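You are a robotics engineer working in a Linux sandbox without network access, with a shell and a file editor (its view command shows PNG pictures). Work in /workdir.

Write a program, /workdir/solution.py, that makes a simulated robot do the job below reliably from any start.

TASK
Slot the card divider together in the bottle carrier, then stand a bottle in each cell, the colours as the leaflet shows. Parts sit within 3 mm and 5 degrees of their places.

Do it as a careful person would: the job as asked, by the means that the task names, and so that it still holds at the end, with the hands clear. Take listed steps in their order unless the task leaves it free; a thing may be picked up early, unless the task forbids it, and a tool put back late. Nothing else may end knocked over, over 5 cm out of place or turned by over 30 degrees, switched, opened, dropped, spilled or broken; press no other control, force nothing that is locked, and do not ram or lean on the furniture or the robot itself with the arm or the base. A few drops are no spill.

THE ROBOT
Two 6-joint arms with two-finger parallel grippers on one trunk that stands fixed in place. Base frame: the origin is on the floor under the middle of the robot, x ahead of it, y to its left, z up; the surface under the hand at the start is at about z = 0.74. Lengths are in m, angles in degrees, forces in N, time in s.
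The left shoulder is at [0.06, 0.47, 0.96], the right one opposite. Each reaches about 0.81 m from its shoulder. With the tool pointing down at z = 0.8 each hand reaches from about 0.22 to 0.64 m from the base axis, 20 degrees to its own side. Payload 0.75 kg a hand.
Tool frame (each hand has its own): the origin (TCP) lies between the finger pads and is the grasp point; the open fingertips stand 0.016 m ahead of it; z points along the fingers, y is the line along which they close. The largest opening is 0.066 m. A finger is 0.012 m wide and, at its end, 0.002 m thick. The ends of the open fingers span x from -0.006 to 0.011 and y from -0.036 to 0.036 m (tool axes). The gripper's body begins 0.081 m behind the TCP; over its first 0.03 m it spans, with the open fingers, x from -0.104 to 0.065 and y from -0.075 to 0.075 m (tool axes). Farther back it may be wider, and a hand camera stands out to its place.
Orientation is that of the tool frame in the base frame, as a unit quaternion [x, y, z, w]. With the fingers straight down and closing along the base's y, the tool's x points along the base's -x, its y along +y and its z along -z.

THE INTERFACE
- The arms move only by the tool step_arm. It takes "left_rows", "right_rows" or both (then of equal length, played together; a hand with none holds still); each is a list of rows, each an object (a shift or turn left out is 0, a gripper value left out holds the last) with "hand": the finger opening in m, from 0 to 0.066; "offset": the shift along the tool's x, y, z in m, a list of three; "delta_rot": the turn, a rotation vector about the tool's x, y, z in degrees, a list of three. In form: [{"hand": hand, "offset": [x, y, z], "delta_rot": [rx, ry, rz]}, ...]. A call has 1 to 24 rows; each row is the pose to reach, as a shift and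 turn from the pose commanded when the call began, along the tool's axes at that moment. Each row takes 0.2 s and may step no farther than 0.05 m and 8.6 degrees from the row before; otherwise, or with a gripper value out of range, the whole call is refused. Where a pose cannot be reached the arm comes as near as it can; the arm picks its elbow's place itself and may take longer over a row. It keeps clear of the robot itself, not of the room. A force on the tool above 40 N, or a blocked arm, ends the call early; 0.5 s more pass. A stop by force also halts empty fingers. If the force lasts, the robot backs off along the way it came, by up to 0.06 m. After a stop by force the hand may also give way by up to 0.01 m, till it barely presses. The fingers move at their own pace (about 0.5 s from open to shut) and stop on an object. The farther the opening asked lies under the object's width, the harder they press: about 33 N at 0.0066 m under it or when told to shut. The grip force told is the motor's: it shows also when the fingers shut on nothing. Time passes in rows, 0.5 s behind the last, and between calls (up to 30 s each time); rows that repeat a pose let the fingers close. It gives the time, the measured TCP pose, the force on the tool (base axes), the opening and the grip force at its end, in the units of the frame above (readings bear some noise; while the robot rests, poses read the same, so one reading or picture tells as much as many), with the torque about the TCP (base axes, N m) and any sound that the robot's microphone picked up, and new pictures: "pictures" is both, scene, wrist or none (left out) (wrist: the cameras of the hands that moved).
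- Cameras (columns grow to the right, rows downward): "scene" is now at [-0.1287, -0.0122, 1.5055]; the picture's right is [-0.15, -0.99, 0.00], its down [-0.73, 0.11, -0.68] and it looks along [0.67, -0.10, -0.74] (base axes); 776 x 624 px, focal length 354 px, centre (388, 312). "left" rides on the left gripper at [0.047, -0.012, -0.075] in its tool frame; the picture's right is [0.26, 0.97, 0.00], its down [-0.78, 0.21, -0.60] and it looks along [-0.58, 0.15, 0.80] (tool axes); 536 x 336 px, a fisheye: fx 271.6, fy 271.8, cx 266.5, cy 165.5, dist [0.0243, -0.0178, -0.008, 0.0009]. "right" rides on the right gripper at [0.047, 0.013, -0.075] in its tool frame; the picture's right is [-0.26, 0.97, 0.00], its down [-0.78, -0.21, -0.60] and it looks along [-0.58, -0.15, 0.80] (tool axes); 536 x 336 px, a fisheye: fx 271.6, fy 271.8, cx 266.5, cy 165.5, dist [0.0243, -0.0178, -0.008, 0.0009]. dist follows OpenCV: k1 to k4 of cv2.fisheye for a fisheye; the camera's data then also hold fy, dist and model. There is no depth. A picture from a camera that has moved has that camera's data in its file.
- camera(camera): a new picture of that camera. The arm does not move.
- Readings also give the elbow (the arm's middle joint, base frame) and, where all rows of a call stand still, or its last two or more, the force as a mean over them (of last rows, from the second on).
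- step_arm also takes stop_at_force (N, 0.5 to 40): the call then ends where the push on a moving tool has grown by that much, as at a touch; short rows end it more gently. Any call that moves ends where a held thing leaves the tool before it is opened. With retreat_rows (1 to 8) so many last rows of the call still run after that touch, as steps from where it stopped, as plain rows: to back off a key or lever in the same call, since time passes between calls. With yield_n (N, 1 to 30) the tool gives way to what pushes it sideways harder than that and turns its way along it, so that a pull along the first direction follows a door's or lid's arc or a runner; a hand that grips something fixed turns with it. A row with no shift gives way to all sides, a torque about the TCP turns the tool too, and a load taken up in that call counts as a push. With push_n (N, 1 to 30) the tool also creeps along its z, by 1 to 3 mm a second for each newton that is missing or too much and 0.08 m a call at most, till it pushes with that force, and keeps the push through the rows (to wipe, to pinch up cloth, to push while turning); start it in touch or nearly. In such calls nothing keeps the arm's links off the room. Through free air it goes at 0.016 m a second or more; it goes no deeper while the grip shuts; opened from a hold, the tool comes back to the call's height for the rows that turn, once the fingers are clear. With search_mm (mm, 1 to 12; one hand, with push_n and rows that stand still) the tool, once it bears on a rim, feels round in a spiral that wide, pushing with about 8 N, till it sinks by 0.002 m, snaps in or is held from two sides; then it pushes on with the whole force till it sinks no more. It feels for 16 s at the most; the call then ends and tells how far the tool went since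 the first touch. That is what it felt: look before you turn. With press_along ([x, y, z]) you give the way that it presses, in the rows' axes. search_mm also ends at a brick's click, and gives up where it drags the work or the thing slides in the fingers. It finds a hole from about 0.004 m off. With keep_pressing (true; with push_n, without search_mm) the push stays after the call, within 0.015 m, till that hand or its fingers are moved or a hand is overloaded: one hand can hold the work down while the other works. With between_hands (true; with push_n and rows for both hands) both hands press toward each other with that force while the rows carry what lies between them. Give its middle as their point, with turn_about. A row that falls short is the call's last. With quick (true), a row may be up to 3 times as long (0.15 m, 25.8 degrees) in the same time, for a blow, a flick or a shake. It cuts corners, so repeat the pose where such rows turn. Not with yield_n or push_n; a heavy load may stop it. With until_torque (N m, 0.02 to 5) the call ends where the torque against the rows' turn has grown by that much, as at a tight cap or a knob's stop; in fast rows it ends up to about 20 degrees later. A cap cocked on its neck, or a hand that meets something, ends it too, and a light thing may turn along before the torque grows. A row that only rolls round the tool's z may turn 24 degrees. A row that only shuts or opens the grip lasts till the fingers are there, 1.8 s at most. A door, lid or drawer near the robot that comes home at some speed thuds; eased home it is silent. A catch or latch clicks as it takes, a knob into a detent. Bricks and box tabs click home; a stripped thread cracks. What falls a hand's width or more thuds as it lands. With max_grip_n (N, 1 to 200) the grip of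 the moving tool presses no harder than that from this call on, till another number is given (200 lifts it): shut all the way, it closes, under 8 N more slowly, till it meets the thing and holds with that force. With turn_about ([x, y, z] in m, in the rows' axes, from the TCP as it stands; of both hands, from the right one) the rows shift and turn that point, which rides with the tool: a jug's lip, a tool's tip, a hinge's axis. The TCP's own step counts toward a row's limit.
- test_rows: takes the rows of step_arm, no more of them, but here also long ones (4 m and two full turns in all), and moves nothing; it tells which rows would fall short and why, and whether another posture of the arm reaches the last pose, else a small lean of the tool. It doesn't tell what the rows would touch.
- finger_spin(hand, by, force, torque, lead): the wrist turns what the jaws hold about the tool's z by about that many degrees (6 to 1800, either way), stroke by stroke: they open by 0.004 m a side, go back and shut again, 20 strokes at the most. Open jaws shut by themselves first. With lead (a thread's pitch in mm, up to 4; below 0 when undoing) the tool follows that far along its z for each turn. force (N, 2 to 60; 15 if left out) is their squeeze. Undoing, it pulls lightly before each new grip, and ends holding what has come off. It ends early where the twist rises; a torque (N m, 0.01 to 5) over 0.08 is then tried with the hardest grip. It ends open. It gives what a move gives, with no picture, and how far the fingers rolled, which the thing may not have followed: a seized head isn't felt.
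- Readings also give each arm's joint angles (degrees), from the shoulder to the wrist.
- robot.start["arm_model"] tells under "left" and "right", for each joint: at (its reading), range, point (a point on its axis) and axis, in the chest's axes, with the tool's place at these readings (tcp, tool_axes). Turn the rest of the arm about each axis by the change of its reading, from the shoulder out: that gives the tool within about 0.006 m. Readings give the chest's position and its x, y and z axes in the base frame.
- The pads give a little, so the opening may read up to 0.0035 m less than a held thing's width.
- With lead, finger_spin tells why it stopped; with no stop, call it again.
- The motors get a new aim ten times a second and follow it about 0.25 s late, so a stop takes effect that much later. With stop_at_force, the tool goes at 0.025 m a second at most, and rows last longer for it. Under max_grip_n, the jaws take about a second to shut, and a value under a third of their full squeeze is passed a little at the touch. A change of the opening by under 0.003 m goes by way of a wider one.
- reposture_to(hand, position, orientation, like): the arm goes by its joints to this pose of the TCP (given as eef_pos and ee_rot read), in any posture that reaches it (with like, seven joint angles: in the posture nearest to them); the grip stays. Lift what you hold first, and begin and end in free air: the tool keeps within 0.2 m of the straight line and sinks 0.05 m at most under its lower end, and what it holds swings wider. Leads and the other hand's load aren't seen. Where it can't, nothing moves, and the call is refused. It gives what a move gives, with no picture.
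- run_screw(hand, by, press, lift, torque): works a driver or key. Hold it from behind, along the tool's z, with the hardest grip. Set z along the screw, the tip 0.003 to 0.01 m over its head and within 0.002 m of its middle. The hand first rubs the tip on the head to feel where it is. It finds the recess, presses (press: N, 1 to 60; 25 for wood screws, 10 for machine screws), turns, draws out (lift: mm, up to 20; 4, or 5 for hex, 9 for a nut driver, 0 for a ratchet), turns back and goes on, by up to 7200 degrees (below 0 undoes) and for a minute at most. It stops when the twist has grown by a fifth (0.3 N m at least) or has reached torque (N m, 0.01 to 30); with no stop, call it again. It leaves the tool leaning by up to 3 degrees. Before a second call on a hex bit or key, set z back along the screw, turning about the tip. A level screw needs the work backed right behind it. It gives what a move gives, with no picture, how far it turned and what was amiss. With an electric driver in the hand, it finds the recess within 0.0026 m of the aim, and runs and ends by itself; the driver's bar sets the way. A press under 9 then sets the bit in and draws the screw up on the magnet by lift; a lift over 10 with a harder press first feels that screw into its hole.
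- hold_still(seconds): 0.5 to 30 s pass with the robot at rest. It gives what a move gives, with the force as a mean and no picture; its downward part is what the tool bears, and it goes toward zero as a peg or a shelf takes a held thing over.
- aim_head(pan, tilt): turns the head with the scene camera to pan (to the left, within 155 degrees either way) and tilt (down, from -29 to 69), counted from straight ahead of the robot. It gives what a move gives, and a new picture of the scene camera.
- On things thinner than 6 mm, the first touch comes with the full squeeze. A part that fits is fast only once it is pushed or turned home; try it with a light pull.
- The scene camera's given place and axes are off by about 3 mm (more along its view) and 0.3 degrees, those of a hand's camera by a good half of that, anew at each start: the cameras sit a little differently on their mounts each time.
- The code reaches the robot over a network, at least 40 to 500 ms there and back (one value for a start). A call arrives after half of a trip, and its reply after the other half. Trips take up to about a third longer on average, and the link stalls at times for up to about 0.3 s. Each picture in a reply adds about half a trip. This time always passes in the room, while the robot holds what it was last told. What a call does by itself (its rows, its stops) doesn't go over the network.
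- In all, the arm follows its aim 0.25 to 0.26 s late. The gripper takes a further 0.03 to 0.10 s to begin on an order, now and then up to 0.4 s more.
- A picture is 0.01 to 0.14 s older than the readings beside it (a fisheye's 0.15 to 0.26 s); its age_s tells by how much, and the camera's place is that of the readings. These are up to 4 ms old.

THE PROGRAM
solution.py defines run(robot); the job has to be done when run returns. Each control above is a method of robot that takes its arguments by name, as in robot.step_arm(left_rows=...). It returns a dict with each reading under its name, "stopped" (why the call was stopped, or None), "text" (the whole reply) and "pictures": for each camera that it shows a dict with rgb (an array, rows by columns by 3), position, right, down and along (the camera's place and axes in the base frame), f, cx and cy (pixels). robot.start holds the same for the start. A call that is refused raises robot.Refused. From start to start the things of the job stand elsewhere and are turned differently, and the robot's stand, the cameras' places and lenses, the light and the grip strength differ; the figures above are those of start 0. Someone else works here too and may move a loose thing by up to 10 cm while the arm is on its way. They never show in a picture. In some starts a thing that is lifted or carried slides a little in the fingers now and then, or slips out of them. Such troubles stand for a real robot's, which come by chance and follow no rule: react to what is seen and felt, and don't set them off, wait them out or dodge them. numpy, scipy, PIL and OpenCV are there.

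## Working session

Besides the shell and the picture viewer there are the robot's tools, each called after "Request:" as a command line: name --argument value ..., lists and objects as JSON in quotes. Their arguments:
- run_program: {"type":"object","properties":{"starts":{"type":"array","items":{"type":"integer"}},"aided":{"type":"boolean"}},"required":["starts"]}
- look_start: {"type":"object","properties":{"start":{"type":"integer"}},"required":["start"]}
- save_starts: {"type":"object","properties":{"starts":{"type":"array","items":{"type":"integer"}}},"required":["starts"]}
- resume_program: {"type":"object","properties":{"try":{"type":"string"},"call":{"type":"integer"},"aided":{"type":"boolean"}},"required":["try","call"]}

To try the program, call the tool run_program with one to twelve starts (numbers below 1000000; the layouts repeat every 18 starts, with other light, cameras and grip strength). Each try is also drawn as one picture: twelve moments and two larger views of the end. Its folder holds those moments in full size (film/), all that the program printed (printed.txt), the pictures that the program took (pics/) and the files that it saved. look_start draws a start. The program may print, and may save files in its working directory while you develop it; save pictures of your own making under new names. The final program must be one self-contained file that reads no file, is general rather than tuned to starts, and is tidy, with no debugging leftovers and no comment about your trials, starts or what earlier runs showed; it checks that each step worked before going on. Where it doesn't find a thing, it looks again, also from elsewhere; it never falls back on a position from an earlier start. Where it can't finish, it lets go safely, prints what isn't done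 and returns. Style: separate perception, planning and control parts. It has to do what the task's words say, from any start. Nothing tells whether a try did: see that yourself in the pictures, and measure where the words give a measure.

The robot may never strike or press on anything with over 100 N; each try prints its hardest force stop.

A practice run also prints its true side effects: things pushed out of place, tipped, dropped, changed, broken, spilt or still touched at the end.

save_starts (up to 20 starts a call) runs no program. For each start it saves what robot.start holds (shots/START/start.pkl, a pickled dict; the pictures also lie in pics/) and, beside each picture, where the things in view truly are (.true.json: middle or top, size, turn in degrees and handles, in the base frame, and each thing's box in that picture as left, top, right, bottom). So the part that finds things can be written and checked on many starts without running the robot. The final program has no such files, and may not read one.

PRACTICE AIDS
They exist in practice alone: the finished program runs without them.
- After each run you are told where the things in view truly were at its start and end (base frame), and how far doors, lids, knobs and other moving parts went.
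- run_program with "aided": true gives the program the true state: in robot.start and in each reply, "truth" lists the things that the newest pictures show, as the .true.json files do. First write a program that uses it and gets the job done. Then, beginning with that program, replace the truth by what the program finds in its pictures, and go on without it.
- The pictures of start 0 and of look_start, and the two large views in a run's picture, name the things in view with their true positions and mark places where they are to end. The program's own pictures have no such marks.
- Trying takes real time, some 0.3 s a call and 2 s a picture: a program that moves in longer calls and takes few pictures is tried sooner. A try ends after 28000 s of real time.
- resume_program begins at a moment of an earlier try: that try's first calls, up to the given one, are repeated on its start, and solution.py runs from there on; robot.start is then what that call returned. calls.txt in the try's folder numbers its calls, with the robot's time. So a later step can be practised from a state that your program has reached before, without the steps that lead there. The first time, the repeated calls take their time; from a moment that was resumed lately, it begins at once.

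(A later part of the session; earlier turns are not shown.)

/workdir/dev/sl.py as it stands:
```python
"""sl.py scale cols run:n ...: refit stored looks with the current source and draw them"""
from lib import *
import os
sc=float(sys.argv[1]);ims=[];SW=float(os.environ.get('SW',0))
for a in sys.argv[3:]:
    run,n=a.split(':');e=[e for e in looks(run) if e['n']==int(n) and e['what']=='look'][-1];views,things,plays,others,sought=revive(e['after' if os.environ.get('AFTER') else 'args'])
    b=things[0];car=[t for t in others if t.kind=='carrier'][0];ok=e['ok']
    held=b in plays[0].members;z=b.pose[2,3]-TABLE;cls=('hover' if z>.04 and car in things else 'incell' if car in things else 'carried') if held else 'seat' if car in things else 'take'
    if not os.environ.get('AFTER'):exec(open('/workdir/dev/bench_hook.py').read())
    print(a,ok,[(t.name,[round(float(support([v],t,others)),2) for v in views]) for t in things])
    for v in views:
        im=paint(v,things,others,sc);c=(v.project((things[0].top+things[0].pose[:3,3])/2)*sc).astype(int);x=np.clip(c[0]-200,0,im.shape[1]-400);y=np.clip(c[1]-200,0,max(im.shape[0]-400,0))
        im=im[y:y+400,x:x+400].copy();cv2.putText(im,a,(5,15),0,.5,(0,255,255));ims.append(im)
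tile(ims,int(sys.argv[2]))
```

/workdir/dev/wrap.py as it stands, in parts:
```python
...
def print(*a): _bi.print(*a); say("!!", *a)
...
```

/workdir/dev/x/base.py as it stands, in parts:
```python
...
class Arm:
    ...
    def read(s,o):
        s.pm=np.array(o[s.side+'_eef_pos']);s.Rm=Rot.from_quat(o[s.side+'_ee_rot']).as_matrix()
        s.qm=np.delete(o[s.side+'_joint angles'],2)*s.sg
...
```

```bash
cd /workdir; ls runs/011_start17 | head -20; cat > dev/score.py <<'E'
"""score.py RUN...: final true misfits relative to the carrier (aided dev runs)"""
import sys,pickle,numpy as np,re
np.set_printoptions(precision=1,suppress=True,linewidth=200)
for run in sys.argv[1:]:
    st,log=pickle.load(open(run+'/log.pkl','rb'));tr=[o['truth'] for _,_,o in log if isinstance(o,dict) and o.get('truth') and o.get('pictures')]
    cars=[t for T in tr for t in T if t['name']=='bottle carrier'];c=cars[-1];a=np.radians(c['yaw']);R=np.array([[np.cos(a),np.sin(a)],[-np.sin(a),np.cos(a)]]);cells={}
    for T in tr[-12:]:
        for t in T:
            p=R@(np.array(t['centre'][:2])-c['centre'][:2])*1000
            if t['name']=='miniature bottle' and abs(p[0])<100 and abs(p[1])<50:
                k=np.floor(p/50);cells[tuple(k)]=np.linalg.norm(p-(k+.5)*50)
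    x=open(run+'/trace.txt').read()
    print(run[5:],'carrier moved',(np.array(c['centre'])-cars[0]['centre'])[:2]*1000,round(c['yaw']-cars[0]['yaw'],1),'misfit',np.array([cells[k] for k in sorted(cells)]),'seats',x.count('SEAT'),'retries',re.findall(r'RETRIES (.*)',x))
E
python3 dev/score.py runs/011_*; grep -n -B8 -A22 "STOP/SOUND" runs/011_start17/trace.txt | cut -c1-210 | head -80
```

```text
calls.txt
film
film.png
log.pkl
pics
printed.txt
solution.py
trace.txt
011_start14 carrier moved [0. 0.] 0.0 misfit [] seats 0 retries []
011_start15 carrier moved [1. 0.] 0.0 misfit [3.2 2.  1.  1.  1.  1.4 1.4 1.4] seats 14 retries ['bottle 1 18', 'bottle 2 48', 'bottle 1 18']
011_start16 carrier moved [ 1. -3.] 0.0 misfit [2.2 1.4 1.  2.  0.  1.4 1.  1. ] seats 13 retries ['long 1 54']
011_start17 carrier moved [ 3. -1.] 1.0 misfit [1.7 0.5 1.7 1.6 1.7 1.5 0.8 2. ] seats 12 retries ['bottle 2 79', 'bottle 1 79']
011_start18 carrier moved [ 1. -1.] 0.0 misfit [1.4 2.  0.  0.  1.4 1.  2.2 2.2] seats 14 retries []
011_start19 carrier moved [ 2. -2.] 0.0 misfit [ 1.   1.4  1.4 12.6] seats 8 retries []
011_start21 carrier moved [ 1. -2.] 0.0 misfit [1.  1.4 1.  1.  1.  1.4 1.4 2.2] seats 12 retries ['bottle 3 48']
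011_start22 carrier moved [ 2. -4.] 0.0 misfit [0.  1.  1.4 1.  0.  2.  1.4 1. ] seats 13 retries []
011_start23 carrier moved [2. 0.] 0.0 misfit [1.  1.  0.  1.4 1.4 0.  1.  2. ] seats 12 retries []
011_start24 carrier moved [2. 1.] 0.0 misfit [1.4 1.4 2.2 1.  2.  1.  2.2 2. ] seats 12 retries []
202-[219 412s] SEAT short strip left slot 0.5 [-0.2  0.4  0.1] err[ 0.4  0.4 -0.4] lean 0.2/0
203-[219 412s] PLAN 2.9s ('amber bottle', array([ 542.3, -200.3,  740. ]), 'back cell 2', [('right', 42, 2.0)])
204-[221 424s]     mv r 28 [ 542.3 -200.3 1030. ] e [-0.1  0.4  0.4 -0.3 -0.2  0.1] F [0.2, 0.0, -1.6] q [17. 32. 58. 39. 81. 99.]
205-[223 425s]   look True amber bottle [0.96] err[-2.2  0.  -0.5] lean 0.0/0 moved [ 0.  -0.   0.1  0.  -0.  -0. ] [-0.9 -0.1  0.   0.   0.   0. ]
206-[224 428s]     mv r 9 [ 541.4 -200.3  903. ] e [-0.4 -0.3  0.   0.1 -0.2  0.1] F [0.3, 0.3, 0.6] q [16. 38. 74. 44. 66. 84.]
207-[226 430s]   look True amber bottle [0.83] err[-2.7 -0.9 -0.5] lean 0.0/0 moved [-0.  -0.1 -0.6 -0.  -0.  -0. ] [-0.5 -0.9  0.   0.   0.   0. ]
208-[227 432s]     mv r 5 [ 540.9 -201.2  868. ] e [-0.6 -0.8  1.1 -0.2 -0.1 -0.2] F [1.4, -0.1, 1.5] q [16. 40. 76. 46. 62. 80.]
209-[228 434s]     grip r 0.0 0.0181 e [-0.4  0.1 -1.4  0.   0.1  0.1] F [2.2, 1.4, -0.6]
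210:[229 436s] STOP/SOUND stopped in row 8 (right hand): the held thing left the tool; the commanded pose is now the measured one []
211-[229 436s] !! Trouble: the right arm stopped: stopped in row 8 (right hand): the held thing left the tool; the commanded pose is now the measured one.
212-[230 437s]     mv l 3 [486.9  45.9 932. ] e [ 0.4 -1.  -1.  -0.1  0.1 -0. ] F [-0.4, -0.5, -2.3] q [-49.  43.  51.  12.  71. 128.]
213-[232 440s]     grip r 0.029 0.029 e [-0.5 -0.1 -2.6 -0.   0.3 -0. ] F [0.6, -0.2, 0.4]
214-[235 447s]     mv l 25 [ 308.5  561.6 1074.1] e [ 0.8 -0.5  0.1 -0.3  0.  -0.2] F [1.8, -0.3, 1.2] q [ 20. -20. 108.  -0.  88. 128.]
215-[236 452s]     mv r 19 [ 306.1 -562.7 1076.3] e [-0.1 -1.   1.  -0.1 -0.  -0.3] F [2.6, -0.1, 1.0] q [-20. -20. 108.  -0.  88.  91.]
216-[238 453s]   look True carrier [0.96] true[0.517, -0.001]-89 off[-2.  -1.2  0.5] | long strip [0.8] err[-0.2  0.1 -0.2] lean 0.4/0 | short strip [0.59] err[-0.8  0.4 -0.7] lean 0.1/0 | short strip [0.65] er
217-[239 460s]     mv r 24 [ 172.1  -89.  1028.4] e [-0.1 -0.6  0.  -0.1  0.2 -0.1] F [-0.5, -3.9, -0.7] q [70. 13. 80.  5. 97. 37.]
218-[241 461s]   look True carrier [0.9] true[0.517, -0.001]-89 off[-2.1 -1.1  0.5] | mat [0.97]  moved [ 0.2 -0.1 -0.1 -0.   0.  -0. ] [-0.1  0.2  0.   0.   0.   0. ]
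219-[242 467s]     mv r 22 [ 607.5 -172.6 1049.6] e [ 1.1 -0.2 -0.5 -0.1 -0.3  0.1] F [-7.1, -2.7, -1.4] q [ 17.  41.  43.  42.  72. 113.]
220-[244 468s]   look True carrier [0.97] true[0.517, -0.001]-89 off[-2.2 -1.3  0.5] | mat [0.94]  moved [ 0.1 -0.1 -0.2 -0.1 -0.1 -0. ] [-0.1 -0.2 -0.   0.   0.   0. ]
221-[245 472s]     mv r 11 [ 611.8 -415.1 1056.3] e [-0.5 -0.9  0.3 -0.  -0.1  0. ] F [5.5, -0.9, 0.7] q [ -3.  24.  65.  28.  69. 123.]
222-[247 473s]   look True carrier [0.94]  | mat [0.84]  moved [ 0.3  0.5  0.2  0.1 -0.  -0.1] [ 0.4 -0.5 -0.   0.   0.  -0.1]
223-[248 477s]     mv r 11 [ 384.9 -411.8 1050.7] e [ 0.3 -0.9 -0.6 -0.1 -0.1  0.2] F [1.7, -0.1, 1.3] q [  9. -19. 116.   2.  60. 169.]
224-[250 478s]   look True carrier [0.95]  | mat [0.76]  moved [ 0.3  0.2  0.1  0.  -0.  -0.1] [-0.6 -0.1  0.   0.   0.   0. ]
225-[251 481s]     mv r 9 [ 306.7 -561.9 1076.6] e [-0.   0.   0.3 -0.2 -0.   0. ] F [0.5, 1.0, -1.0] q [-20. -20. 108.  -0.  88. 155.]
226-[252 485s]     mv l 13 [ 498.2  355.  1030. ] e [-0.7 -0.3 -1.  -0.2  0.1  0.3] F [-2.6, 1.1, -1.4] q [-15.  10.  84.  -1.  74. 165.]
227-[254 486s]   look True carrier [0.97] true[0.517, -0.001]-89 off[-2.3 -1.   0.5] | mat [0.97]  moved [ 0.3 -0.3 -0.3  0.1 -0.  -0. ] [0.2 0.8 0.  0.  0.  0.2]
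228-[255 490s]     mv l 13 [ 573.2  435.6 1030. ] e [ 0.6 -0.1 -0.3  0.1 -0.1 -0.4] F [-5.5, 0.2, -2.7] q [ -6.  30.  54.   6.  92. 100.]
229-[257 491s]   look True carrier [0.96]  | mat [0.97]  moved [ 0.9 -0.2 -0.1  0.  -0.1  0.1] [-0.2  0.3 -0.   0.   0.   0. ]
230-[258 496s]     mv l 15 [ 510.9   89.6 1050.2] e [ 0.7 -1.3 -0.2 -0.1  0.1  0. ] F [-4.0, 5.9, -0.7] q [-54.  44.  37.  46.  90. 101.]
231-[260 497s]   look True carrier [0.99] true[0.517, -0.001]-89 off[-2.3 -1.4  0.5] | mat [0.98]  moved [-0.3  0.  -0.5  0.   0.1  0. ] [ 0.1 -0.7  0.   0.   0.  -0.2]
232-[260 497s] PARTS 2.6s 7
--
240-[260 497s]     clear bottle [ 618.5 -476.5] 0.88 err[-4.2  0.9 -0.5] lean 0.0/0
241-[260 497s] PLAN 3.2s ('amber bottle', array([ 524., -192.,  740.]), 'back cell 2', [('right', 42, 2.1)])
242-[263 517s]     mv r 50 [ 524. -192. 1030.] e [-0.2  0.4 -0.4  0.1  0.1 -0.1] F [-2.2, -3.0, -0.3] q [  44.   24.   72.  -42.   69. -109.]
243-[265 518s]   look True amber bottle [0.96] err[-1.5  0.2 -0.5] lean 0.0/0 moved [ 0.   0.   0.1 -0.   0.  -0. ] [ 0.1 -0.3  0.   0.   0.   0. ]
244-[266 521s]     mv r 9 [ 524.1 -192.2  903. ] e [ 0.2 -0.7  0.4  0.1 -0.1 -0. ] F [-0.3, 0.2, 1.1] q [ 44.  31.  85. -51.  54. -92.]
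245-[268 522s]   look True amber bottle [0.88] err[-2.2  0.6 -0.5] lean 0.0/0 moved [-0.1 -0.1 -1.1 -0.  -0.   0. ] [-0.7  0.4  0.   0.   0.   0. ]
246-[269 525s]     mv r 5 [ 523.4 -191.9  868. ] e [-0.3 -0.2  0.2  0.1  0.2 -0.1] F [1.6, 0.3, -0.1] q [ 44.  35.  87. -53.  51. -88.]
247-[270 526s]     grip r 0.0 0.0175 e [-0.8 -0.2 -1.3 -0.2  0.1 -0. ] F [0.2, -0.2, -0.3]
248:[271 529s] STOP/SOUND stopped in row 11 (right hand): the held thing left the tool; the commanded pose is now the measured one []
249-[271 529s] !! Trouble: the right arm stopped: stopped in row 11 (right hand): the held thing left the tool; the commanded pose is now the measured one.
250-[273 531s]     grip r 0.029 0.0288 e [ 0.2 -0.7 -2.  -0.3 -0.2  0.1] F [0.0, 0.2, 1.9]
251-[275 538s]     mv l 24 [ 309.2  561.9 1073.9] e [ 0.4  0.2 -1.6 -0.1 -0.1 -0.4] F [2.7, 0.8, 1.1] q [ 20. -20. 108.  -0.  88. 101.]
252-[276 543s]     mv r 19 [ 306.5 -561.2 1075.9] e [-0.3  0.2  0.5 -0.1 -0.2 -0.1] F [1.8, -0.4, 1.0] q [ -20.  -20.  108.   -0.   88. -107.]
253-[278 544s]   look True carrier [0.96] true[0.517, -0.001]-89 off[-2.1 -1.2  0.5] | long strip [0.81] err[-0.2  0.1 -0.2] lean 0.4/0 | short strip [0.58] err[-0.8  0.4 -0.7] lean 0.1/0 | short strip [0.64] e
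254-[279 549s]     mv r 17 [ 436.  -219.1 1028.4] e [-2.5  0.2 -1.  -0.  -0.  -0.1] F [-3.1, -3.0, -1.3] q [  37.   15.   77.  -10.   83. -130.]
255-[281 550s]   look True carrier [0.98] true[0.517, -0.001]-89 off[-2.3 -1.4  0.5] | mat [0.96]  moved [ 0.3 -0.1  0.1  0.  -0.1 -0. ] [-0.2 -0.1  0.   0.   0.   0. ]
256-[282 554s]     mv r 9 [ 613.6 -229.  1056.1] e [ 0.6 -0.2  0.2 -0.1  0.2  0.1] F [-3.9, -2.6, -0.6] q [  32.   37.   43.  -29.   76. -135.]
257-[284 555s]   look True carrier [0.93] true[0.517, -0.001]-89 off[-2.3 -1.4  0.5] | mat [0.94]  moved [-0.1  0.4 -0.1  0.  -0.  -0. ] [ 0.  -0.   0.   0.   0.   0.1]
258-[285 560s]     mv r 16 [ 555.1 -571.4 1028.3] e [-1.7 -0.4  0.3 -0.1  0.2  0.2] F [3.4, -0.5, -0.1] q [ -7.  35.  44. -12. 103. -87.]
259-[287 561s]   look True carrier [0.72]  | mat [0.88]  moved [ 0.4  0.3  0.3  0.1 -0.  -0.1] [ 0.7  0.1 -0.   0.   0.  -0.1]
260-[289 570s]     mv r 34 [ 306.1 -541.5  987.7] e [-0.   0.2  0.4 -0.1  0.2  0. ] F [1.2, -1.7, 0.1] q [-56. -20. 148.  67.  72.  55.]
261-[291 571s]   look True carrier [0.7]  | mat [0.88]  moved [ 0.3 -0.2  0.5  0.1 -0.1 -0. ] [-0.6 -0.   0.   0.   0.  -0.1]
262-[292 576s]     mv r 16 [ 306.9 -561.1 1076.5] e [ 0.8 -0.2 -1.1  0.1  0.6 -0. ] F [-1.3, -0.5, -1.4] q [-20. -19. 108.  -0.  88.  55.]
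263-[293 579s]     mv l 11 [ 383.2  345.3 1029.9] e [ 0.7 -1.1 -0.6 -0.1 -0.1 -0. ] F [-2.0, 1.2, -0.9] q [-25.  -2.  98.   5.  84.  64.]
264-[295 580s]   look True carrier [0.96]  | mat [0.96]  moved [ 0.6 -0.1  0.   0.1 -0.1  0. ] [-0.   0.2  0.   0.   0.   0.1]
265-[297 589s]     mv l 31 [ 644.5  284.6 1002.2] e [-0.1 -0.7 -0.   0.1 -0.4 -0.3] F [-6.3, -0.1, -0.9] q [ -3.  39.  55. -53.  70. -97.]
266-[299 590s]   look True carrier [0.91] true[0.517, -0.001]-89 off[-2.4 -0.8  0.5] | mat [0.95]  moved [ 0.4 -0.3 -0.3  0.1 -0.1  0.1] [-0.2  0.3  0.   0.   0.   0.1]
267-[301 602s]     mv l 46 [535.9  33.7 988.1] e [-0.3  0.2 -2.   0.1  0.2  0.1] F [2.1, -1.9, -1.2] q [-55.  38.  67.  63.  50.  92.]
268-[303 603s]   look True carrier [0.99] true[0.517, -0.001]-89 off[-2.5 -1.2  0.5] | mat [0.98]  moved [ 0.3  0.2 -0.   0.  -0.1 -0.1] [-0.1 -0.5  0.   0.   0.  -0.1]
269-[303 603s] PARTS 2.7s 7
270-[303 603s]     blue bottle [644.3  50.2] 0.81 err[-0.2 -0.5 -0.5] lean 0.0/0
```

```bash
cd /workdir; grep -h "SEAT.*bottle" runs/011_start{15,18,24,17}/trace.txt | cut -c1-120; echo; grep -n -B12 -A12 "STOP/SOUND" runs/011_start23/trace.txt | cut -c1-200 | head -40
```

```text
[289 529s] SEAT amber bottle back cell 2 1.4 [-0.4 -1.4  0. ] err[-0.2 -0.6 -0.5] lean 0.0/0
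[321 578s] SEAT green bottle back cell 3 1.0 [0.3 1.  0. ] err[-1.  -0.3 -0.5] lean 0.0/0
[354 633s] SEAT blue bottle back cell 1 1.5 [1.4 0.5 0. ] err[ 0.1  0.3 -0.5] lean 0.0/0
[393 697s] SEAT clear bottle back cell 4 2.4 [ 1.6 -1.7  0. ] err[-1.2  0.  -0.5] lean 0.0/0
[404 711s] SEAT clear bottle back cell 4 1.2 [-0.9 -0.7  0. ] err[-0.7  0.1 -0.5] lean 0.0/0
[438 767s] SEAT green bottle front cell 2 0.5 [ 0.5 -0.1  0. ] err[-0.2  0.1 -0.5] lean 0.0/0
[472 820s] SEAT amber bottle front cell 3 1.8 [-0.6 -1.7  0. ] err[ 0.2  0.6 -0.5] lean 0.0/0
[534 931s] SEAT clear bottle front cell 1 2.6 [2.2 1.4 0. ] err[ 1.   0.7 -0.5] lean 0.0/0
[549 952s] SEAT clear bottle front cell 1 2.2 [ 2.1 -0.7  0. ] err[-0.1  0.6 -0.5] lean 0.0/0
[602 1046s] SEAT blue bottle front cell 4 1.1 [-0.9  0.6  0. ] err[-0.8 -0.  -0.5] lean 0.0/0
[225 368s] SEAT amber bottle back cell 2 0.9 [0.  0.9 0. ] err[-0.1  1.  -0.5] lean 0.0/0
[260 423s] SEAT green bottle back cell 3 1.0 [0.7 0.7 0. ] err[-0.2  0.7 -0.5] lean 0.0/0
[316 517s] SEAT blue bottle back cell 1 1.6 [1.5 0.5 0. ] err[-0.8  0.6 -0.5] lean 0.0/0
[349 568s] SEAT clear bottle back cell 4 2.4 [-1.7  1.6  0. ] err[ 0.5  0.7 -0.5] lean 0.0/0
[359 580s] SEAT clear bottle back cell 4 1.6 [-1.2 -1.1  0. ] err[ 0.   1.  -0.5] lean 0.0/0
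[393 638s] SEAT green bottle front cell 2 0.8 [-0.2  0.8  0. ] err[-0.3 -0.3 -0.5] lean 0.0/0
[427 685s] SEAT amber bottle front cell 3 1.0 [ 0.5 -0.8  0. ] err[-0.4  0.1 -0.5] lean 0.0/0
[460 741s] SEAT clear bottle front cell 1 2.2 [-1.2  1.9  0. ] err[-0.6  0.7 -0.5] lean 0.0/0
[471 754s] SEAT clear bottle front cell 1 1.4 [ 0.9 -1.   0. ] err[-0.3 -0.1 -0.5] lean 0.0/0
[506 806s] SEAT blue bottle front cell 4 1.6 [ 1.4 -0.8  0. ] err[ 0.6  1.2 -0.5] lean 0.0/0
[301 563s] SEAT amber bottle back cell 2 0.5 [-0.4 -0.3  0. ] err[-0.5  0.8 -0.5] lean 0.0/0
[334 615s] SEAT green bottle back cell 3 1.7 [-0.1 -1.7  0. ] err[ 0.1  0.5 -0.5] lean 0.0/0
[367 670s] SEAT blue bottle back cell 1 1.1 [-0.3 -1.   0. ] err[ 0.2  0.1 -0.5] lean 0.0/0
[402 726s] SEAT clear bottle back cell 4 1.8 [-0.6  1.7  0. ] err[-0.2 -0.2 -0.5] lean 0.0/0
[440 794s] SEAT green bottle front cell 2 1.9 [ 1.  -1.5  0. ] err[-0.1  0.3 -0.5] lean 0.0/0
[479 857s] SEAT amber bottle front cell 3 1.9 [1.8 0.7 0. ] err[-0.   0.5 -0.5] lean 0.0/0
[514 918s] SEAT clear bottle front cell 1 0.6 [-0.4 -0.5  0. ] err[ 0.1  0.4 -0.5] lean 0.0/0
[547 971s] SEAT blue bottle front cell 4 1.4 [ 1.4 -0.3  0. ] err[-0.1  0.6 -0.5] lean 0.0/0
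[339 673s] SEAT amber bottle back cell 2 0.6 [-0.6 -0.1  0. ] err[ 0.3 -0.  -0.5] lean 0.0/0
[372 727s] SEAT green bottle back cell 3 0.6 [-0.1  0.6  0. ] err[-0.  -0.3 -0.5] lean 0.0/0
[406 788s] SEAT blue bottle back cell 1 1.0 [1.  0.3 0. ] err[ 0.6  0.4 -0.5] lean 0.0/0
[441 853s] SEAT clear bottle back cell 4 2.1 [-0.   2.1  0. ] err[-0.7  0.2 -0.5] lean 0.0/0
[477 922s] SEAT green bottle front cell 2 1.0 [-0.8 -0.5  0. ] err[ 0.   0.3 -0.5] lean 0.0/0
[512 987s] SEAT amber bottle front cell 3 1.8 [ 1.5 -1.   0. ] err[ 0.6  0.8 -0.5] lean 0.0/0
[567 1094s] SEAT clear bottle front cell 1 1.9 [-0.  -1.9  0. ] err[ 1.5 -0.  -0.5] lean 0.0/0
[600 1153s] SEAT blue bottle front cell 4 1.9 [1.7 0.8 0. ] err[ 0.1  0.6 -0.5] lean 0.0/0

66-[76 185s]     mv r 3 [270.2  89.8 865.5] e [-0.2  0.7  2.5  0.3  0.  -0.1] F [-0.5, 0.1, 2.6] q [ 62.  40.  73.  35.  46. 114.]
67-[77 187s]     grip r 0.036 0.0359 e [-0.6 -0.7 -0.8 -0.2  0.   0.3] F [-0.8, -1.1, -0.3]
68-[78 189s]     mv r 7 [269.5  89.8 962.3] e [-0.1 -0.6 -2.6 -0.3 -0.1  0.2] F [0.1, 0.3, -3.0] q [ 62.  35.  65.  28.  59. 123.]
69-[80 191s]   look True amber bottle [0.94] err[ 0.2 -0.4 -0.5] lean 0.0/0 moved [ 0.1 -0.2 -0.  -0.  -0.   0. ] [-0.7  1.4  0.   0.   0.   0. ]
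70-[80 191s] PLAN 0.9s ('long strip', array([693.4, 329.1, 740. ]), 'long grooves', [('left', 20, 37.7), ('right', 48, 11.3)])
71-[81 196s]     mv l 13 [658.9 404.2 992. ] e [ 0.2  1.3 -0.9 -0.   0.1  0.1] F [-7.1, -0.2, -1.4] q [  1.  51.  26. -22.  92. -89.]
72-[83 198s]   look True long strip [0.96] err[-1.5 -0.3 -0.5] lean 0.0/0 moved [ 0.1 -0.   0.   0.   0.1  0. ] [-0.9 -0.6  0.   0.   0.   0.1]
73-[84 202s]     mv l 9 [691.7 404.  865. ] e [-0.4 -0.6 -3.6 -0.1  0.3  0.1] F [1.7, -0.1, 1.3] q [  1.  63.  28. -23.  79. -84.]
74-[86 203s]   look True long strip [0.96] err[-2.1 -0.  -0.5] lean 0.0/0 moved [ 0.2 -0.2  0.  -0.   0.1  0. ] [-0.6  0.3  0.   0.   0.  -0.1]
75-[87 206s]     mv l 5 [691.2 404.2 830. ] e [ 0.2  0.   0.6 -0.1 -0.   0.1] F [-0.6, -0.1, 1.4] q [  1.  63.  33. -23.  74. -82.]
76-[88 208s]     grip l 0.0 0.0029 e [-3.2 -0.1 -1.6 -0.   0.9 -0.3] F [-6.4, -0.3, 0.4]
77-[89 210s]     mv l 6 [688.2 404.2 859. ] e [ -5.9  -3.6 -21.    0.9   2.1  -0.3] F [1.3, -2.2, -11.4] q [  1.  63.  31. -22.  79. -84.]
78:[90 212s] STOP/SOUND stopped in row 6 (left hand): the force on the tool passed its limit at 40 N (the readings are from after the stop); the commanded pose is now the measured one []
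79-[91 213s]     grip l 0.022 0.0219 e [-2.3  0.3 -3.8 -0.   0.6 -0.1] F [2.7, 0.3, 1.2]
80-[91 213s] !! Trouble: the left arm stopped: stopped in row 6 (left hand): the force on the tool passed its limit at 40 N (the readings are from after the stop); the commanded pose is now the measur
81-[92 216s]     mv l 6 [659.4 399.6 932. ] e [-1.2  0.8 -7.6  0.2  1.1 -0.2] F [0.6, -0.2, -1.8] q [  0.  57.  26. -21.  92. -89.]
82-[95 223s]     mv l 18 [ 310.6  563.  1075.7] e [ 0.7  0.5  0.1 -0.1 -0.1 -0.1] F [1.4, -0.3, 2.1] q [ 20. -20. 108.  -0.  88. -89.]
83-[97 231s]     mv r 30 [ 315.6 -560.  1074.6] e [ 0.4 -1.1  0.5  0.1  0.  -0.1] F [3.5, -0.7, 1.2] q [-20. -20. 108.   0.  88. 123.]
84-[99 232s]   look True carrier [0.86] true[0.565, 0.05]-90 off[ 3.2 -0.8  0.5] moved [-0.9  0.4  0.   0.   0.  -0.2]
85-[101 241s]     mv r 27 [ 170.5  -87.2 1028.4] e [-1.1 -0.2 -1.6 -0.2  0.2  0.1] F [-1.0, -3.9, -1.0] q [72. 13. 80.  5. 94. 44.]
86-[103 242s]   look True carrier [0.92]  | mat [0.95]  moved [ 0.3  0.   0.1 -0.  -0.1 -0. ] [ 0.7 -0.4  0.   0.   0.   0.1]
87-[104 249s]     mv r 23 [ 610.  -172.8 1050. ] e [ 0.8 -1.3 -0.8 -0.  -0.2  0.1] F [-6.0, -1.5, -0.9] q [ 17.  37.  51.  43.  67. 116.]
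88-[106 250s]   look True carrier [0.99] true[0.565, 0.05]-90 off[ 4.  -1.3  0.5] | mat [0.98]  moved [ 0.4 -0.5  0.3  0.  -0.  -0. ] [ 0.1 -0.1  0.   0.   0.   0.1]
89-[107 254s]     mv r 11 [ 651.2 -396.7 1050.8] e [ 0.2 -0.9  0.4 -0.3 -0.1  0.1] F [-0.8, 0.1, -1.6] q [  4.  35.  45.   9.  78. 156.]
90-[109 256s]   look True carrier [0.89]  | mat [0.97]  moved [ 0.   0.2  0.1  0.  -0.  -0. ] [ 0.5 -0.3  0.   0.   0.  -0. ]
```

```bash
cd /workdir; grep -n -m1 -B32 -A14 "!! Trouble" runs/011_start19/trace.txt | cut -c1-330
```

```text
300-[323 540s]     grip l 0.029 0.0287 e [-0.9  0.1 -0.9  0.   0.1 -0.2] F [-0.5, 1.3, -1.0]
301-[324 542s]     mv l 7 [488.5  71.4 969.5] e [-1.3 -0.4 -0.9 -0.   0.2 -0.2] F [-0.1, -0.4, -1.9] q [ -36.   31.   69.  -26.   58. -125.]
302-[325 543s]     grip l 0.066 0.0659 e [-0.1  0.4  0.   0.1  0.1 -0. ] F [-1.1, -0.2, -0.6]
303-[328 544s]   look True blue bottle [0.97, 0.91] err[-0.3 -0.1 -0.5] lean 0.0/0 | carrier [0.99, 0.99] true[0.467, -0.003]-90 off[-1.7 -0.5  0.5] | mat [0.98, 0.97]  moved [-0.1 -0.  -0.2 -0.  -0.   0. ] [ 0.1  0.2  0.4  0.1 -0.  -0. ] [-0.1  0.1 -0.   0.   0.  -0.1] [ 0.8 -0.1  0.   0.   0.  -0.1]
304-[328 544s] SEAT blue bottle back cell 1 0.8 [ 0.8 -0.2  0. ] err[-0.3 -0.1 -0.5] lean 0.0/0
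305-[328 544s] PLAN 2.1s ('clear bottle', array([ 587.3, -142.2,  740. ]), 'back cell 4', [('right', 28, 0.8)])
306-[330 554s]     mv r 26 [ 587.3 -142.2 1030. ] e [ 0.2  1.3  0.4 -0.  -0.   0.2] F [-5.5, -3.7, -3.2] q [ 28.  41.  38.  13.  75. 151.]
307-[332 555s]   look True clear bottle [0.89] err[ 0.5  0.7 -0.5] lean 0.0/0 moved [ 0. -0.  0. -0. -0. -0.] [-0.5  0.5  0.   0.   0.   0. ]
308-[333 557s]     mv r 9 [ 586.8 -141.7  903. ] e [ 0.1 -0.8 -0.3 -0.1 -0.2  0. ] F [0.2, 0.4, 1.7] q [ 28.  41.  62.  16.  52. 143.]
309-[335 558s]   look True clear bottle [0.9] err[ 0.6  0.4 -0.5] lean 0.0/0 moved [-0.   0.  -0.1 -0.  -0.  -0. ] [ 0.1 -0.4  0.   0.   0.   0. ]
310-[336 560s]     mv r 5 [ 586.9 -142.1  868. ] e [-0.  -0.5  0.  -0.  -0.1 -0.1] F [0.3, -0.2, 1.6] q [ 28.  43.  65.  18.  47. 141.]
311-[337 562s]     grip r 0.0 0.018 e [-0.5 -0.  -0.3 -0.   0.1  0. ] F [0.0, -0.5, 0.1]
312-[338 564s]     mv r 11 [ 586.4 -142.6 1029.7] e [ 0.1  0.4 -1.1 -0.2  0.2  0.1] F [-5.7, -4.0, -2.8] q [ 28.  40.  39.  13.  75. 151.]
313-[338 564s] PLAN 0.2s ('clear bottle', array([ 586.6, -142. ,  900.9]), 'back cell 4', [('right', 28, 0.3)])
314-[339 567s]     mv r 7 [ 490.3  -79.1 1035.7] e [ 1.2 -0.9 -0.9 -0.  -0.1  0.1] F [6.9, 5.5, -0.2] q [ 37.  32.  53.  18.  73. 138.]
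315-[340 572s]     mv l 23 [ 341.    31.2 1020. ] e [ 0.2 -0.  -0.4  0.1  0.1  0.5] F [-3.6, 5.3, -2.8] q [-58.  35.  47.   2.  97. -14.]
316-[341 574s]     mv r 4 [490.3 -79.1 998.7] e [ 0.5 -0.5  2.3  0.  -0.   0.1] F [0.9, 0.0, -0.6] q [ 37.  31.  60.  19.  66. 135.]
317-[344 575s]   look True clear bottle [0.82, 0.16] err[-9.7 -3.4 -1.1] lean 0.5/9 | carrier [0.97, 0.98] true[0.467, -0.003]-90 off[-1.8 -0.4  0.5] | mat [0.95, 0.96]  moved [-0.2  0.  -0.   0.  -0.   0. ] [ 0.2 -0.1 -0.1 -0.   0.  -0. ] [-0.1  0.1  0.   0.   0.  -0. ] [-2.4 -2.3 -1.8  0.4 -0.2  0. ]
318-[344 575s]       miss [-1.1 -4.5 33.2] [-1.1 -4.6 33.6]
319-[345 577s]     mv r 3 [495.5 -79.7 967.5] e [-1.   0.2 -0.9  0.1 -0.2  0. ] F [0.7, 0.1, -0.7] q [ 37.  33.  64.  19.  62. 133.]
320-[348 578s]   look True clear bottle [0.82, 0.14] err[-9.5 -2.1 -1.7] lean 0.8/9 | carrier [0.98, 0.96] true[0.467, -0.003]-90 off[-1.9 -0.4  0.5] | mat [0.92, 0.96]  moved [-0.1  0.1 -0.   0.   0.   0. ] [ 0.1 -0.1  0.1 -0.  -0.  -0. ] [-0. -0.  0.  0.  0. -0.] [-0.3  0.1 -0.6  0.6 -0.1  0. ]
321-[348 578s]       miss [-1.7 -0.2 -2.5] [-1.7 -0.2 -2. ]
322-[349 581s]     mv r 5 [495.6 -79.7 951.1] e [ 0.8 -0.8 -0.2 -0.  -0.2 -0. ] F [0.7, -0.5, -0.3] q [ 37.  34.  65.  19.  60. 133.]
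323-[349 581s]       miss [ 0.9  1.3 -0.2] [ 0.9  1.3 -0.2]
324-[350 583s]     mv r 8 [490.4 -74.5 920.1] e [ 4.1 -2.5  4.4  0.4 -0.6 -0.3] F [0.5, -0.9, 5.5] q [ 37.  35.  69.  20.  55. 131.]
325-[350 583s]       miss [1.7 5.3 4.2] [1.7 5.5 4.5]
326-[351 586s]     mv r 13 [489.3 -73.9 920.1] e [ 1.5 -1.   3.8  0.1  0.  -0.4] F [-0.8, -2.0, 4.4] q [ 38.  35.  69.  20.  56. 132.]
327-[351 586s]       miss [0.1 0.3 3.8] [0.2 0.6 3.8]
328-[352 590s]     mv r 13 [489.2 -73.9 920.1] e [ 1.3  0.4  4.   0.2 -0.1 -0.1] F [-0.4, -1.3, 6.7] q [ 38.  35.  69.  20.  55. 132.]
329-[352 590s]       miss [-1.5  0.4  3.9] [-1.5  0.5  4. ]
330-[353 593s]     mv r 13 [489.  -74.4 920.1] e [ 1.1  0.6  3.5  0.4 -0.3 -0.2] F [-0.1, -0.7, 7.6] q [ 38.  35.  69.  20.  55. 132.]
331-[353 593s]       miss [-1.5  0.4  3.3] [-1.5  0.6  3.6]
332:[353 593s] !! Trouble: the clear bottle is blocked on its way into the back cell 4.
333-[355 596s]     mv r 8 [ 490.2  -73.8 1032.1] e [ 0.3 -0.3 -1.1 -0.3 -0.2  0. ] F [-4.6, -3.6, -2.3] q [ 38.  33.  52.  17.  73. 139.]
334-[356 597s] PLAN 0.3s ('clear bottle', array([488.9, -75.3, 901.6]), 'back cell 4', [('right', 27, 0.3)])
335-[357 603s]     mv l 24 [ 311.6  559.3 1072.8] e [ 1.6  0.1  1.6  0.1 -0.3 -0.1] F [2.7, 0.5, 2.5] q [ 20. -20. 108.  -0.  88. -13.]
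336-[358 604s]     mv r 4 [ 492.8  -77.1 1038.1] e [ 0.7 -1.3 -2.7 -0.3  0.4  0.1] F [0.9, -0.2, -2.8] q [ 38.  31.  54.  13.  71. 149.]
337-[359 610s]     mv l 23 [ 367.5   64.9 1020. ] e [ 0.   1.1 -1.2  0.2  0.   0. ] F [-3.6, 3.8, -1.2] q [-53.  30.  54.   2.  94.   7.]
338-[360 611s]     mv r 4 [ 492.8  -77.1 1001.1] e [ 0.8 -0.5 -1.6  0.   0.  -0.1] F [3.8, 3.0, 0.0] q [ 38.  30.  62.  14.  63. 148.]
339-[363 612s]   look True clear bottle [0.79, 0.28] err[-7.6  2.9 -0.5] lean 1.3/6 | carrier [0.98, 0.96] true[0.467, -0.002]-90 off[-1.8 -1.2  0.5] | mat [0.97, 0.97]  moved [ 0.1  0.1 -0.1  0.  -0.  -0. ] [ 0.  -0.1 -0.3  0.   0.   0. ] [0.1 0.2 0.  0.  0.  0. ] [ 0.5  0.7  1.4 -1.1  0.4  0. ]
340-[363 612s]       miss [-0.5 -3.3 33.5] [-0.5 -3.3 32.6]
341-[364 614s]     mv r 3 [495.5 -80.5 966.7] e [-0.1  1.2  0.5  0.  -0.2  0.1] F [-0.2, 1.7, -0.7] q [ 38.  30.  69.  16.  56. 144.]
342-[367 615s]   look True clear bottle [0.79, 0.35] err[-7.7  2.3 -0.6] lean 0.5/7 | carrier [0.98, 0.95] true[0.467, -0.002]-90 off[-1.8 -1.2  0.5] | mat [0.95, 0.97]  moved [-0.1  0.2 -0.1  0.   0.  -0. ] [ 0.  -0.1 -0.1  0.   0.  -0. ] [ 0.  -0.1  0.   0.   0.   0. ] [-0.1  0.1  0.2 -0.4  0.2  0. ]
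343-[367 615s]       miss [ 0.4 -1.   1. ] [ 0.3 -1.2  0.7]
344-[368 618s]     mv r 5 [495.6 -80.5 949.4] e [ 0.2  1.3 -0.2  0.  -0.2  0.1] F [-0.4, 0.8, 0.2] q [ 38.  31.  71.  17.  52. 143.]
345-[368 618s]       miss [-1.3  0.6 -0.2] [-1.3  0.5 -0.2]
346-[369 620s]     mv r 8 [490.4 -75.3 918.4] e [ 1.6  1.1  5.2  0.7 -0.2 -0.2] F [-0.3, -1.0, 7.3] q [ 38.  32.  75.  18.  47. 142.]
```

```bash
cd /workdir; export OMP_NUM_THREADS=1; (python3 dev/replay.py runs/011_start19 runs/011_start17 runs/011_start23 runs/011_start15 runs/011_start16 > /tmp/r1.txt 2>&1 & python3 dev/replay.py runs/011_start14 runs/011_start18 runs/011_start21 runs/011_start22 runs/011_start24 > /tmp/r2.txt 2>&1; wait); cat /tmp/r1.txt /tmp/r2.txt; cat dev/bench_hook.py; cat dev/bench.py; cd dev; AFTER=1 python3 sl.py 2 4 011_start19:344 011_start19:348 011_start19:363 011_start19:367; grep -E "look|!!|PARTS|LEAF" ../runs/011_start14/trace.txt | cut -c1-200 | head -50
```

```text
runs/011_start19 95 []
runs/011_start17 151 []
runs/011_start23 160 []
runs/011_start15 140 []
runs/011_start16 121 []
runs/011_start14 53 [18]
runs/011_start18 122 []
runs/011_start21 114 []
runs/011_start22 136 []
runs/011_start24 130 []
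if held and b.kind=='bottle':
    lp=plays[-1];tool=pose(lp.pivot,unit(lp.spread[:3,:3].T).T)
    if SW: b.pose=twisted(b.pose,unit(lp.spread[:,4])*SW*DEG*(-1)**e['n'],lp.pivot)
    lp.spread[:,4]=unit(lp.spread[:,4])*1.8*DEG
ok=locate(views,things,plays,others,sought)
if cls=='hover' and b.kind=='bottle':
    oo=list(others);oo.remove(b);find_swivel(views,b,tool,oo)
"""bench.py [swivel deg] [kinds]: refit stored looks with current source; errors against truth by class"""
from lib import *
from multiprocessing import Pool
import collections,os
cv2.setNumThreads(1)
SW=float(sys.argv[1]) if len(sys.argv)>1 else 0;SEL=sys.argv[2].split(',') if len(sys.argv)>2 else None
RUNS=[r.split('/')[-2] for r in sorted(glob.glob('/workdir/runs/%s/looks.pkl'%os.environ.get('R','010*')))]
def one(a):
    run,e=a;views,things,plays,others,sought=revive(e['args']);b=things[0];car=[t for t in others if t.kind=='carrier'][0]
    held=b in plays[0].members;z=b.pose[2,3]-TABLE;cls=('hover' if z>.04 and car in things else 'incell' if car in things else 'carried') if held else 'seat' if car in things else 'take'
    if SW and cls not in('hover','carried'):return
    exec(open('/workdir/dev/bench_hook.py').read(),globals(),locals_:=dict(locals()));ok=locals_['ok']
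    tr=lambda t:min([x for x in e['truth'] if KIND.get(x['name'])==t.kind] or [None],key=lambda x:x and np.linalg.norm(carry(t.pose,Z*SIZE[t.kind][2]/2)-x['centre']))
    x,c=tr(b),tr(car)
    if not x or not c:return
    err=(carry(b.pose,Z*SIZE[b.kind][2]/2)-x['centre']-np.r_[car.pose[:2,3]-c['centre'][:2],0])/MM
    return (cls,b.colour or b.kind),(np.hypot(*err[:2]),abs(err[2]),abs(lean(b.pose)/DEG-x['tilt']),ok,support(views,b,others,0),support(views,b,others,1)),f"{run}:{e['n']}"
if __name__=='__main__':
    J=[(r,e) for r in RUNS for e in looks(r) if e['what']=='look' and (t:=e['args'][1][0])['kind'] in('bottle','long','short') and (not SEL or t['kind'] in SEL or t['colour'] in SEL)]
    D=collections.defaultdict(list)
    with Pool(2) as p:
        for r in p.imap(one,J,8):
            if r:D[r[0]].append(r[1:])
    for k in sorted(D):
        v=np.array([x[0] for x in D[k]]);bad=[x[1][4:].replace('start','')+'(%.0f,%.0f,%.0f)'%x[0][:3] for x in D[k] if x[0][0]>2.6 or x[0][1]>4 or x[0][2]>2.5 or not x[0][3]]
        print('%-7s %-5s n%3d xy %.2f/%.1f z %.1f/%.1f tilt %.1f/%.1f fail %d sup %.2f %.2f'%(*k,len(v),np.sqrt((v[:,0]**2).mean()),v[:,0].max(),v[:,1].mean(),v[:,1].max(),v[:,2].mean(),v[:,2].max(),(v[:,3]==0).sum(),*v[:,4:].mean(0)),len(bad),*bad[:int(os.environ.get("NB",3))])
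011_start19:344 True [('clear bottle', [0.82, 0.16]), ('carrier', [0.97, 0.98]), ('mat', [0.95, 0.96])]
011_start19:348 True [('clear bottle', [0.82, 0.14]), ('carrier', [0.98, 0.96]), ('mat', [0.92, 0.96])]
011_start19:363 True [('clear bottle', [0.79, 0.28]), ('carrier', [0.98, 0.96]), ('mat', [0.97, 0.97])]
011_start19:367 True [('clear bottle', [0.79, 0.35]), ('carrier', [0.98, 0.95]), ('mat', [0.95, 0.97])]
[11 23s]   look True carrier [0.98] true[0.465, 0.1]-90 off[7.4 1.5 0.5] | mat [0.98]  moved [ -6.9  11.9 -22.   -5.4  -5.4   5.4]
[15 32s]   look True carrier [0.59] true[0.465, 0.1]-90 off[7.4 1.5 0.5] | mat [0.97]  moved [ 9.   2.1  0.5  0.2 -0.4 -1.6]
[18 36s]   look False carrier [0.14] true[0.465, 0.1]-90 off[7.4 1.5 0.5] | mat [0.29]  moved [ 0. -0.  0.  0.  0. -0.]
[18 36s] !! Trouble: not seen where expected: carrier.
[23 44s]   look True carrier [0.81] true[0.465, 0.1]-90 off[7.  1.3 0.5] moved [-0.4 -0.2  0.   0.   0.  -0.1]
[26 50s]   look True carrier [0.76] true[0.465, 0.1]-90 off[7.  1.3 0.5] | mat [0.96]  moved [ 6.9  2.7 -0.6  0.4 -0.4 -1.6]
[29 54s]   look True carrier [0.55] true[0.465, 0.1]-90 off[7.  1.3 0.5] | mat [0.84]  moved [ 4.1 -0.8  0.4 -0.4  0.1  0.1]
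[32 57s]   look True carrier [0.63] true[0.465, 0.1]-90 off[7.  1.3 0.5] | mat [0.76]  moved [ 3.8 -0.9  0.1 -0.3  0.2  0.1]
[35 60s]   look True carrier [0.66] true[0.465, 0.1]-90 off[7.  1.3 0.5] | mat [0.84]  moved [ 4.5 -0.6  0.6 -0.3  0.2  0.1]
[38 64s]   look True carrier [0.64] true[0.465, 0.1]-90 off[7.  1.3 0.5] | mat [0.74]  moved [ 3.8 -1.1  0.1 -0.3  0.2  0. ]
[41 67s]   look True carrier [0.64] true[0.465, 0.1]-90 off[7.  1.3 0.5] | mat [0.84]  moved [ 4.3 -0.5  0.4 -0.4  0.2  0.1]
[44 70s]   look True carrier [0.69] true[0.465, 0.1]-90 off[7.  1.3 0.5] | mat [0.74]  moved [ 4.  -0.9  0.2 -0.3  0.2  0.1]
[47 74s]   look True carrier [0.63] true[0.465, 0.1]-90 off[7.  1.3 0.5] | mat [0.84]  moved [ 4.2 -0.6  0.6 -0.4  0.1  0.1]
[50 77s]   look True carrier [0.78] true[0.465, 0.1]-90 off[7.  1.3 0.5] | mat [0.74]  moved [ 3.9 -1.2 -0.1 -0.3  0.2  0.1]
[53 80s]   look True carrier [0.66] true[0.465, 0.1]-90 off[7.  1.3 0.5] | mat [0.84]  moved [ 0.9 -1.1 -0.5 -0.  -0.  -0. ]
[53 80s] !! Trouble: the right hand's camera does not show the carrier well enough.
[59 90s]   look True carrier [0.81] true[0.465, 0.1]-90 off[7.  1.3 0.5] moved [-0.  0.  0.  0.  0. -0.]
[62 97s]   look True carrier [0.52] true[0.465, 0.1]-90 off[7.  1.3 0.5] | mat [0.98]  moved [-1.9  1.2  1.2  0.1 -0.2 -0.2]
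[65 101s]   look True carrier [0.86] true[0.465, 0.1]-90 off[7.  1.3 0.5] | mat [0.97]  moved [-3.1  0.4  0.8  0.2 -0.2 -0. ]
[68 106s]   look True carrier [0.53] true[0.465, 0.1]-90 off[7.  1.3 0.5] | mat [0.94]  moved [-0.7 -3.  -2.2  0.4 -0.1  0.6]
[71 109s]   look True carrier [0.59] true[0.465, 0.1]-90 off[7.  1.3 0.5] | mat [0.97]  moved [-0.1 -1.1 -2.1  0.   0.2  0.4]
[74 112s]   look True carrier [0.51] true[0.465, 0.1]-90 off[7.  1.3 0.5] | mat [0.81]  moved [-0.3 -0.7 -1.   0.   0.   0.4]
[77 116s]   look True carrier [0.58] true[0.465, 0.1]-90 off[7.  1.3 0.5] | mat [0.97]  moved [-0.7 -1.  -1.1  0.1  0.1  0.4]
[80 119s]   look True carrier [0.51] true[0.465, 0.1]-90 off[7.  1.3 0.5] | mat [0.85]  moved [-0.6 -2.9 -2.2  0.3 -0.1  0.5]
[83 122s]   look True carrier [0.79] true[0.465, 0.1]-90 off[7.  1.3 0.5] | mat [0.97]  moved [-0.1 -1.  -2.4  0.   0.2  0.4]
[86 126s]   look True carrier [0.59] true[0.465, 0.1]-90 off[6.8 0.2 0.5] | mat [0.95]  moved [ 1.  -0.5  0.1 -0.1 -0.2 -0.1] [-0.2 -1.1  0.   0.   0.  -0.1]
[90 137s]   look True carrier [0.52] true[0.465, 0.1]-90 off[ 8.6 -0.5  0.5] | mat [0.94]  moved [ 1.6  0.9  0.   0.  -0.2 -0.2] [ 1.8 -0.7  0.   0.   0.   0.2]
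[93 141s]   look True carrier [0.23]  | mat [0.83]  moved [ 3.7  0.6  0.2  0.2 -0.1 -0.3] [0.6 0.4 0.  0.  0.  0.1]
[96 146s]   look True carrier [0.53]  | mat [0.93]  moved [ 4.9 -2.7  3.   0.1 -0.4 -0.3] [-2.2 -0.4 -0.   0.   0.  -0.2]
[100 154s]   look True carrier [0.8] true[0.465, 0.1]-90 off[ 7.  -0.5  0.5] | mat [0.88]  moved [ 1.8 -5.9  5.  -2.9 -0.9  0.9]
[104 163s]   look True carrier [0.82] true[0.465, 0.1]-90 off[ 7.  -0.5  0.5] | mat [0.69]  moved [-1.4  2.6  5.   0.3 -1.2  0.4]
[107 169s]   look True carrier [0.84] true[0.465, 0.1]-90 off[ 7.  -0.5  0.5] | mat [0.95]  moved [ -2.5   1.6 -15.4   1.3   1.5  -0.3]
[110 173s]   look True carrier [0.77] true[0.465, 0.1]-90 off[ 7.  -0.5  0.5] | mat [0.96]  moved [ 0.1  2.4 -2.6  0.2  0.2  0.1]
[113 179s]   look True carrier [0.9] true[0.465, 0.1]-90 off[ 7.  -0.5  0.5] | mat [0.96]  moved [-1.6  0.6  0.2  0.2 -0.1  0. ]
[116 182s]   look True carrier [0.83] true[0.465, 0.1]-90 off[7.5 1.4 0.5] | mat [0.98]  moved [ 1.4  1.7  0.8 -0.1 -0.   0.1] [ 0.5  1.9 -0.   0.   0.   0.1]
[119 189s]   look True carrier [0.86] true[0.465, 0.1]-90 off[7.8 2.2 0.5] | mat [0.96]  moved [ 2.  -0.6  0.6 -0.1 -0.3  0.1] [ 0.3  0.7  0.   0.   0.  -0.1]
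[123 197s]   look True carrier [0.98] true[0.465, 0.1]-90 off[8.7 1.4 0.5] | mat [0.98]  moved [-0.1 -0.4  0.  -0.2 -0.1 -0.1] [ 0.8 -0.8  0.   0.   0.   0.2]
[123 197s]   look True leaflet [0.32, 0.89, 0.51, 0.56]  moved [ 1.3  1.2  0.   0.   0.  -0.1]
[123 197s] LEAFLET ['clear', 'green', 'amber', 'blue', 'blue', 'amber', 'green', 'clear']
[123 197s] PARTS 7.1s 20
[128 218s]   look True carrier [0.76]  | mat [0.96]  moved [ 1.5 -1.2  0.  -0.2 -0.1 -0.1] [-1.1 -0.2  0.   0.   0.  -0.2]
[131 224s]   look True carrier [0.3] true[0.465, 0.1]-90 off[8.8 1.3 0.5] | mat [0.95]  moved [ 1.6  0.7  0.1  0.  -0.1 -0.2] [1.2 0.1 0.  0.  0.  0.2]
[134 228s]   look True carrier [0.74]  | mat [0.94]  moved [ 3.8 -0.1  0.5  0.2 -0.1 -0.3] [-0.4 -1.   0.   0.   0.   0. ]
[137 233s]   look True carrier [0.5]  | mat [0.95]  moved [ 1.4 -0.7  2.9  0.1 -0.3 -0.1] [-1.3 -0.2  0.   0.   0.  -0.2]
[141 239s]   look True carrier [0.76] true[0.465, 0.1]-90 off[7.6 1.6 0.5] | mat [0.96]  moved [ 1.4  0.9  0.2  0.1 -0.1  0.2] [0.4 1.5 0.  0.  0.  0.2]
[144 243s]   look True carrier [0.75] true[0.465, 0.1]-90 off[8.5 3.1 0.5] | mat [0.97]  moved [ 0.8 -0.2  0.1 -0.1 -0.1  0.2] [ 0.9  1.5  0.   0.   0.  -0. ]
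[147 248s]   look True carrier [0.92] true[0.465, 0.1]-90 off[9.  1.9 0.5] | mat [0.77]  moved [-0.   0.2 -0.4  0.  -0.1 -0. ] [ 0.5 -1.3  0.   0.   0.   0.1]
[147 248s] PARTS 8.3s 27
[152 271s]   look True carrier [0.67]  | mat [0.96]  moved [ 1.1  0.2  0.9 -0.  -0.1 -0. ] [-1.6 -0.8  0.   0.   0.  -0.2]
[155 278s]   look True carrier [0.61]  | mat [0.96]  moved [ 0.7  0.7  0.1 -0.1 -0.1 -0.2] [ 1.3 -0.7  0.   0.   0.   0.1]
```

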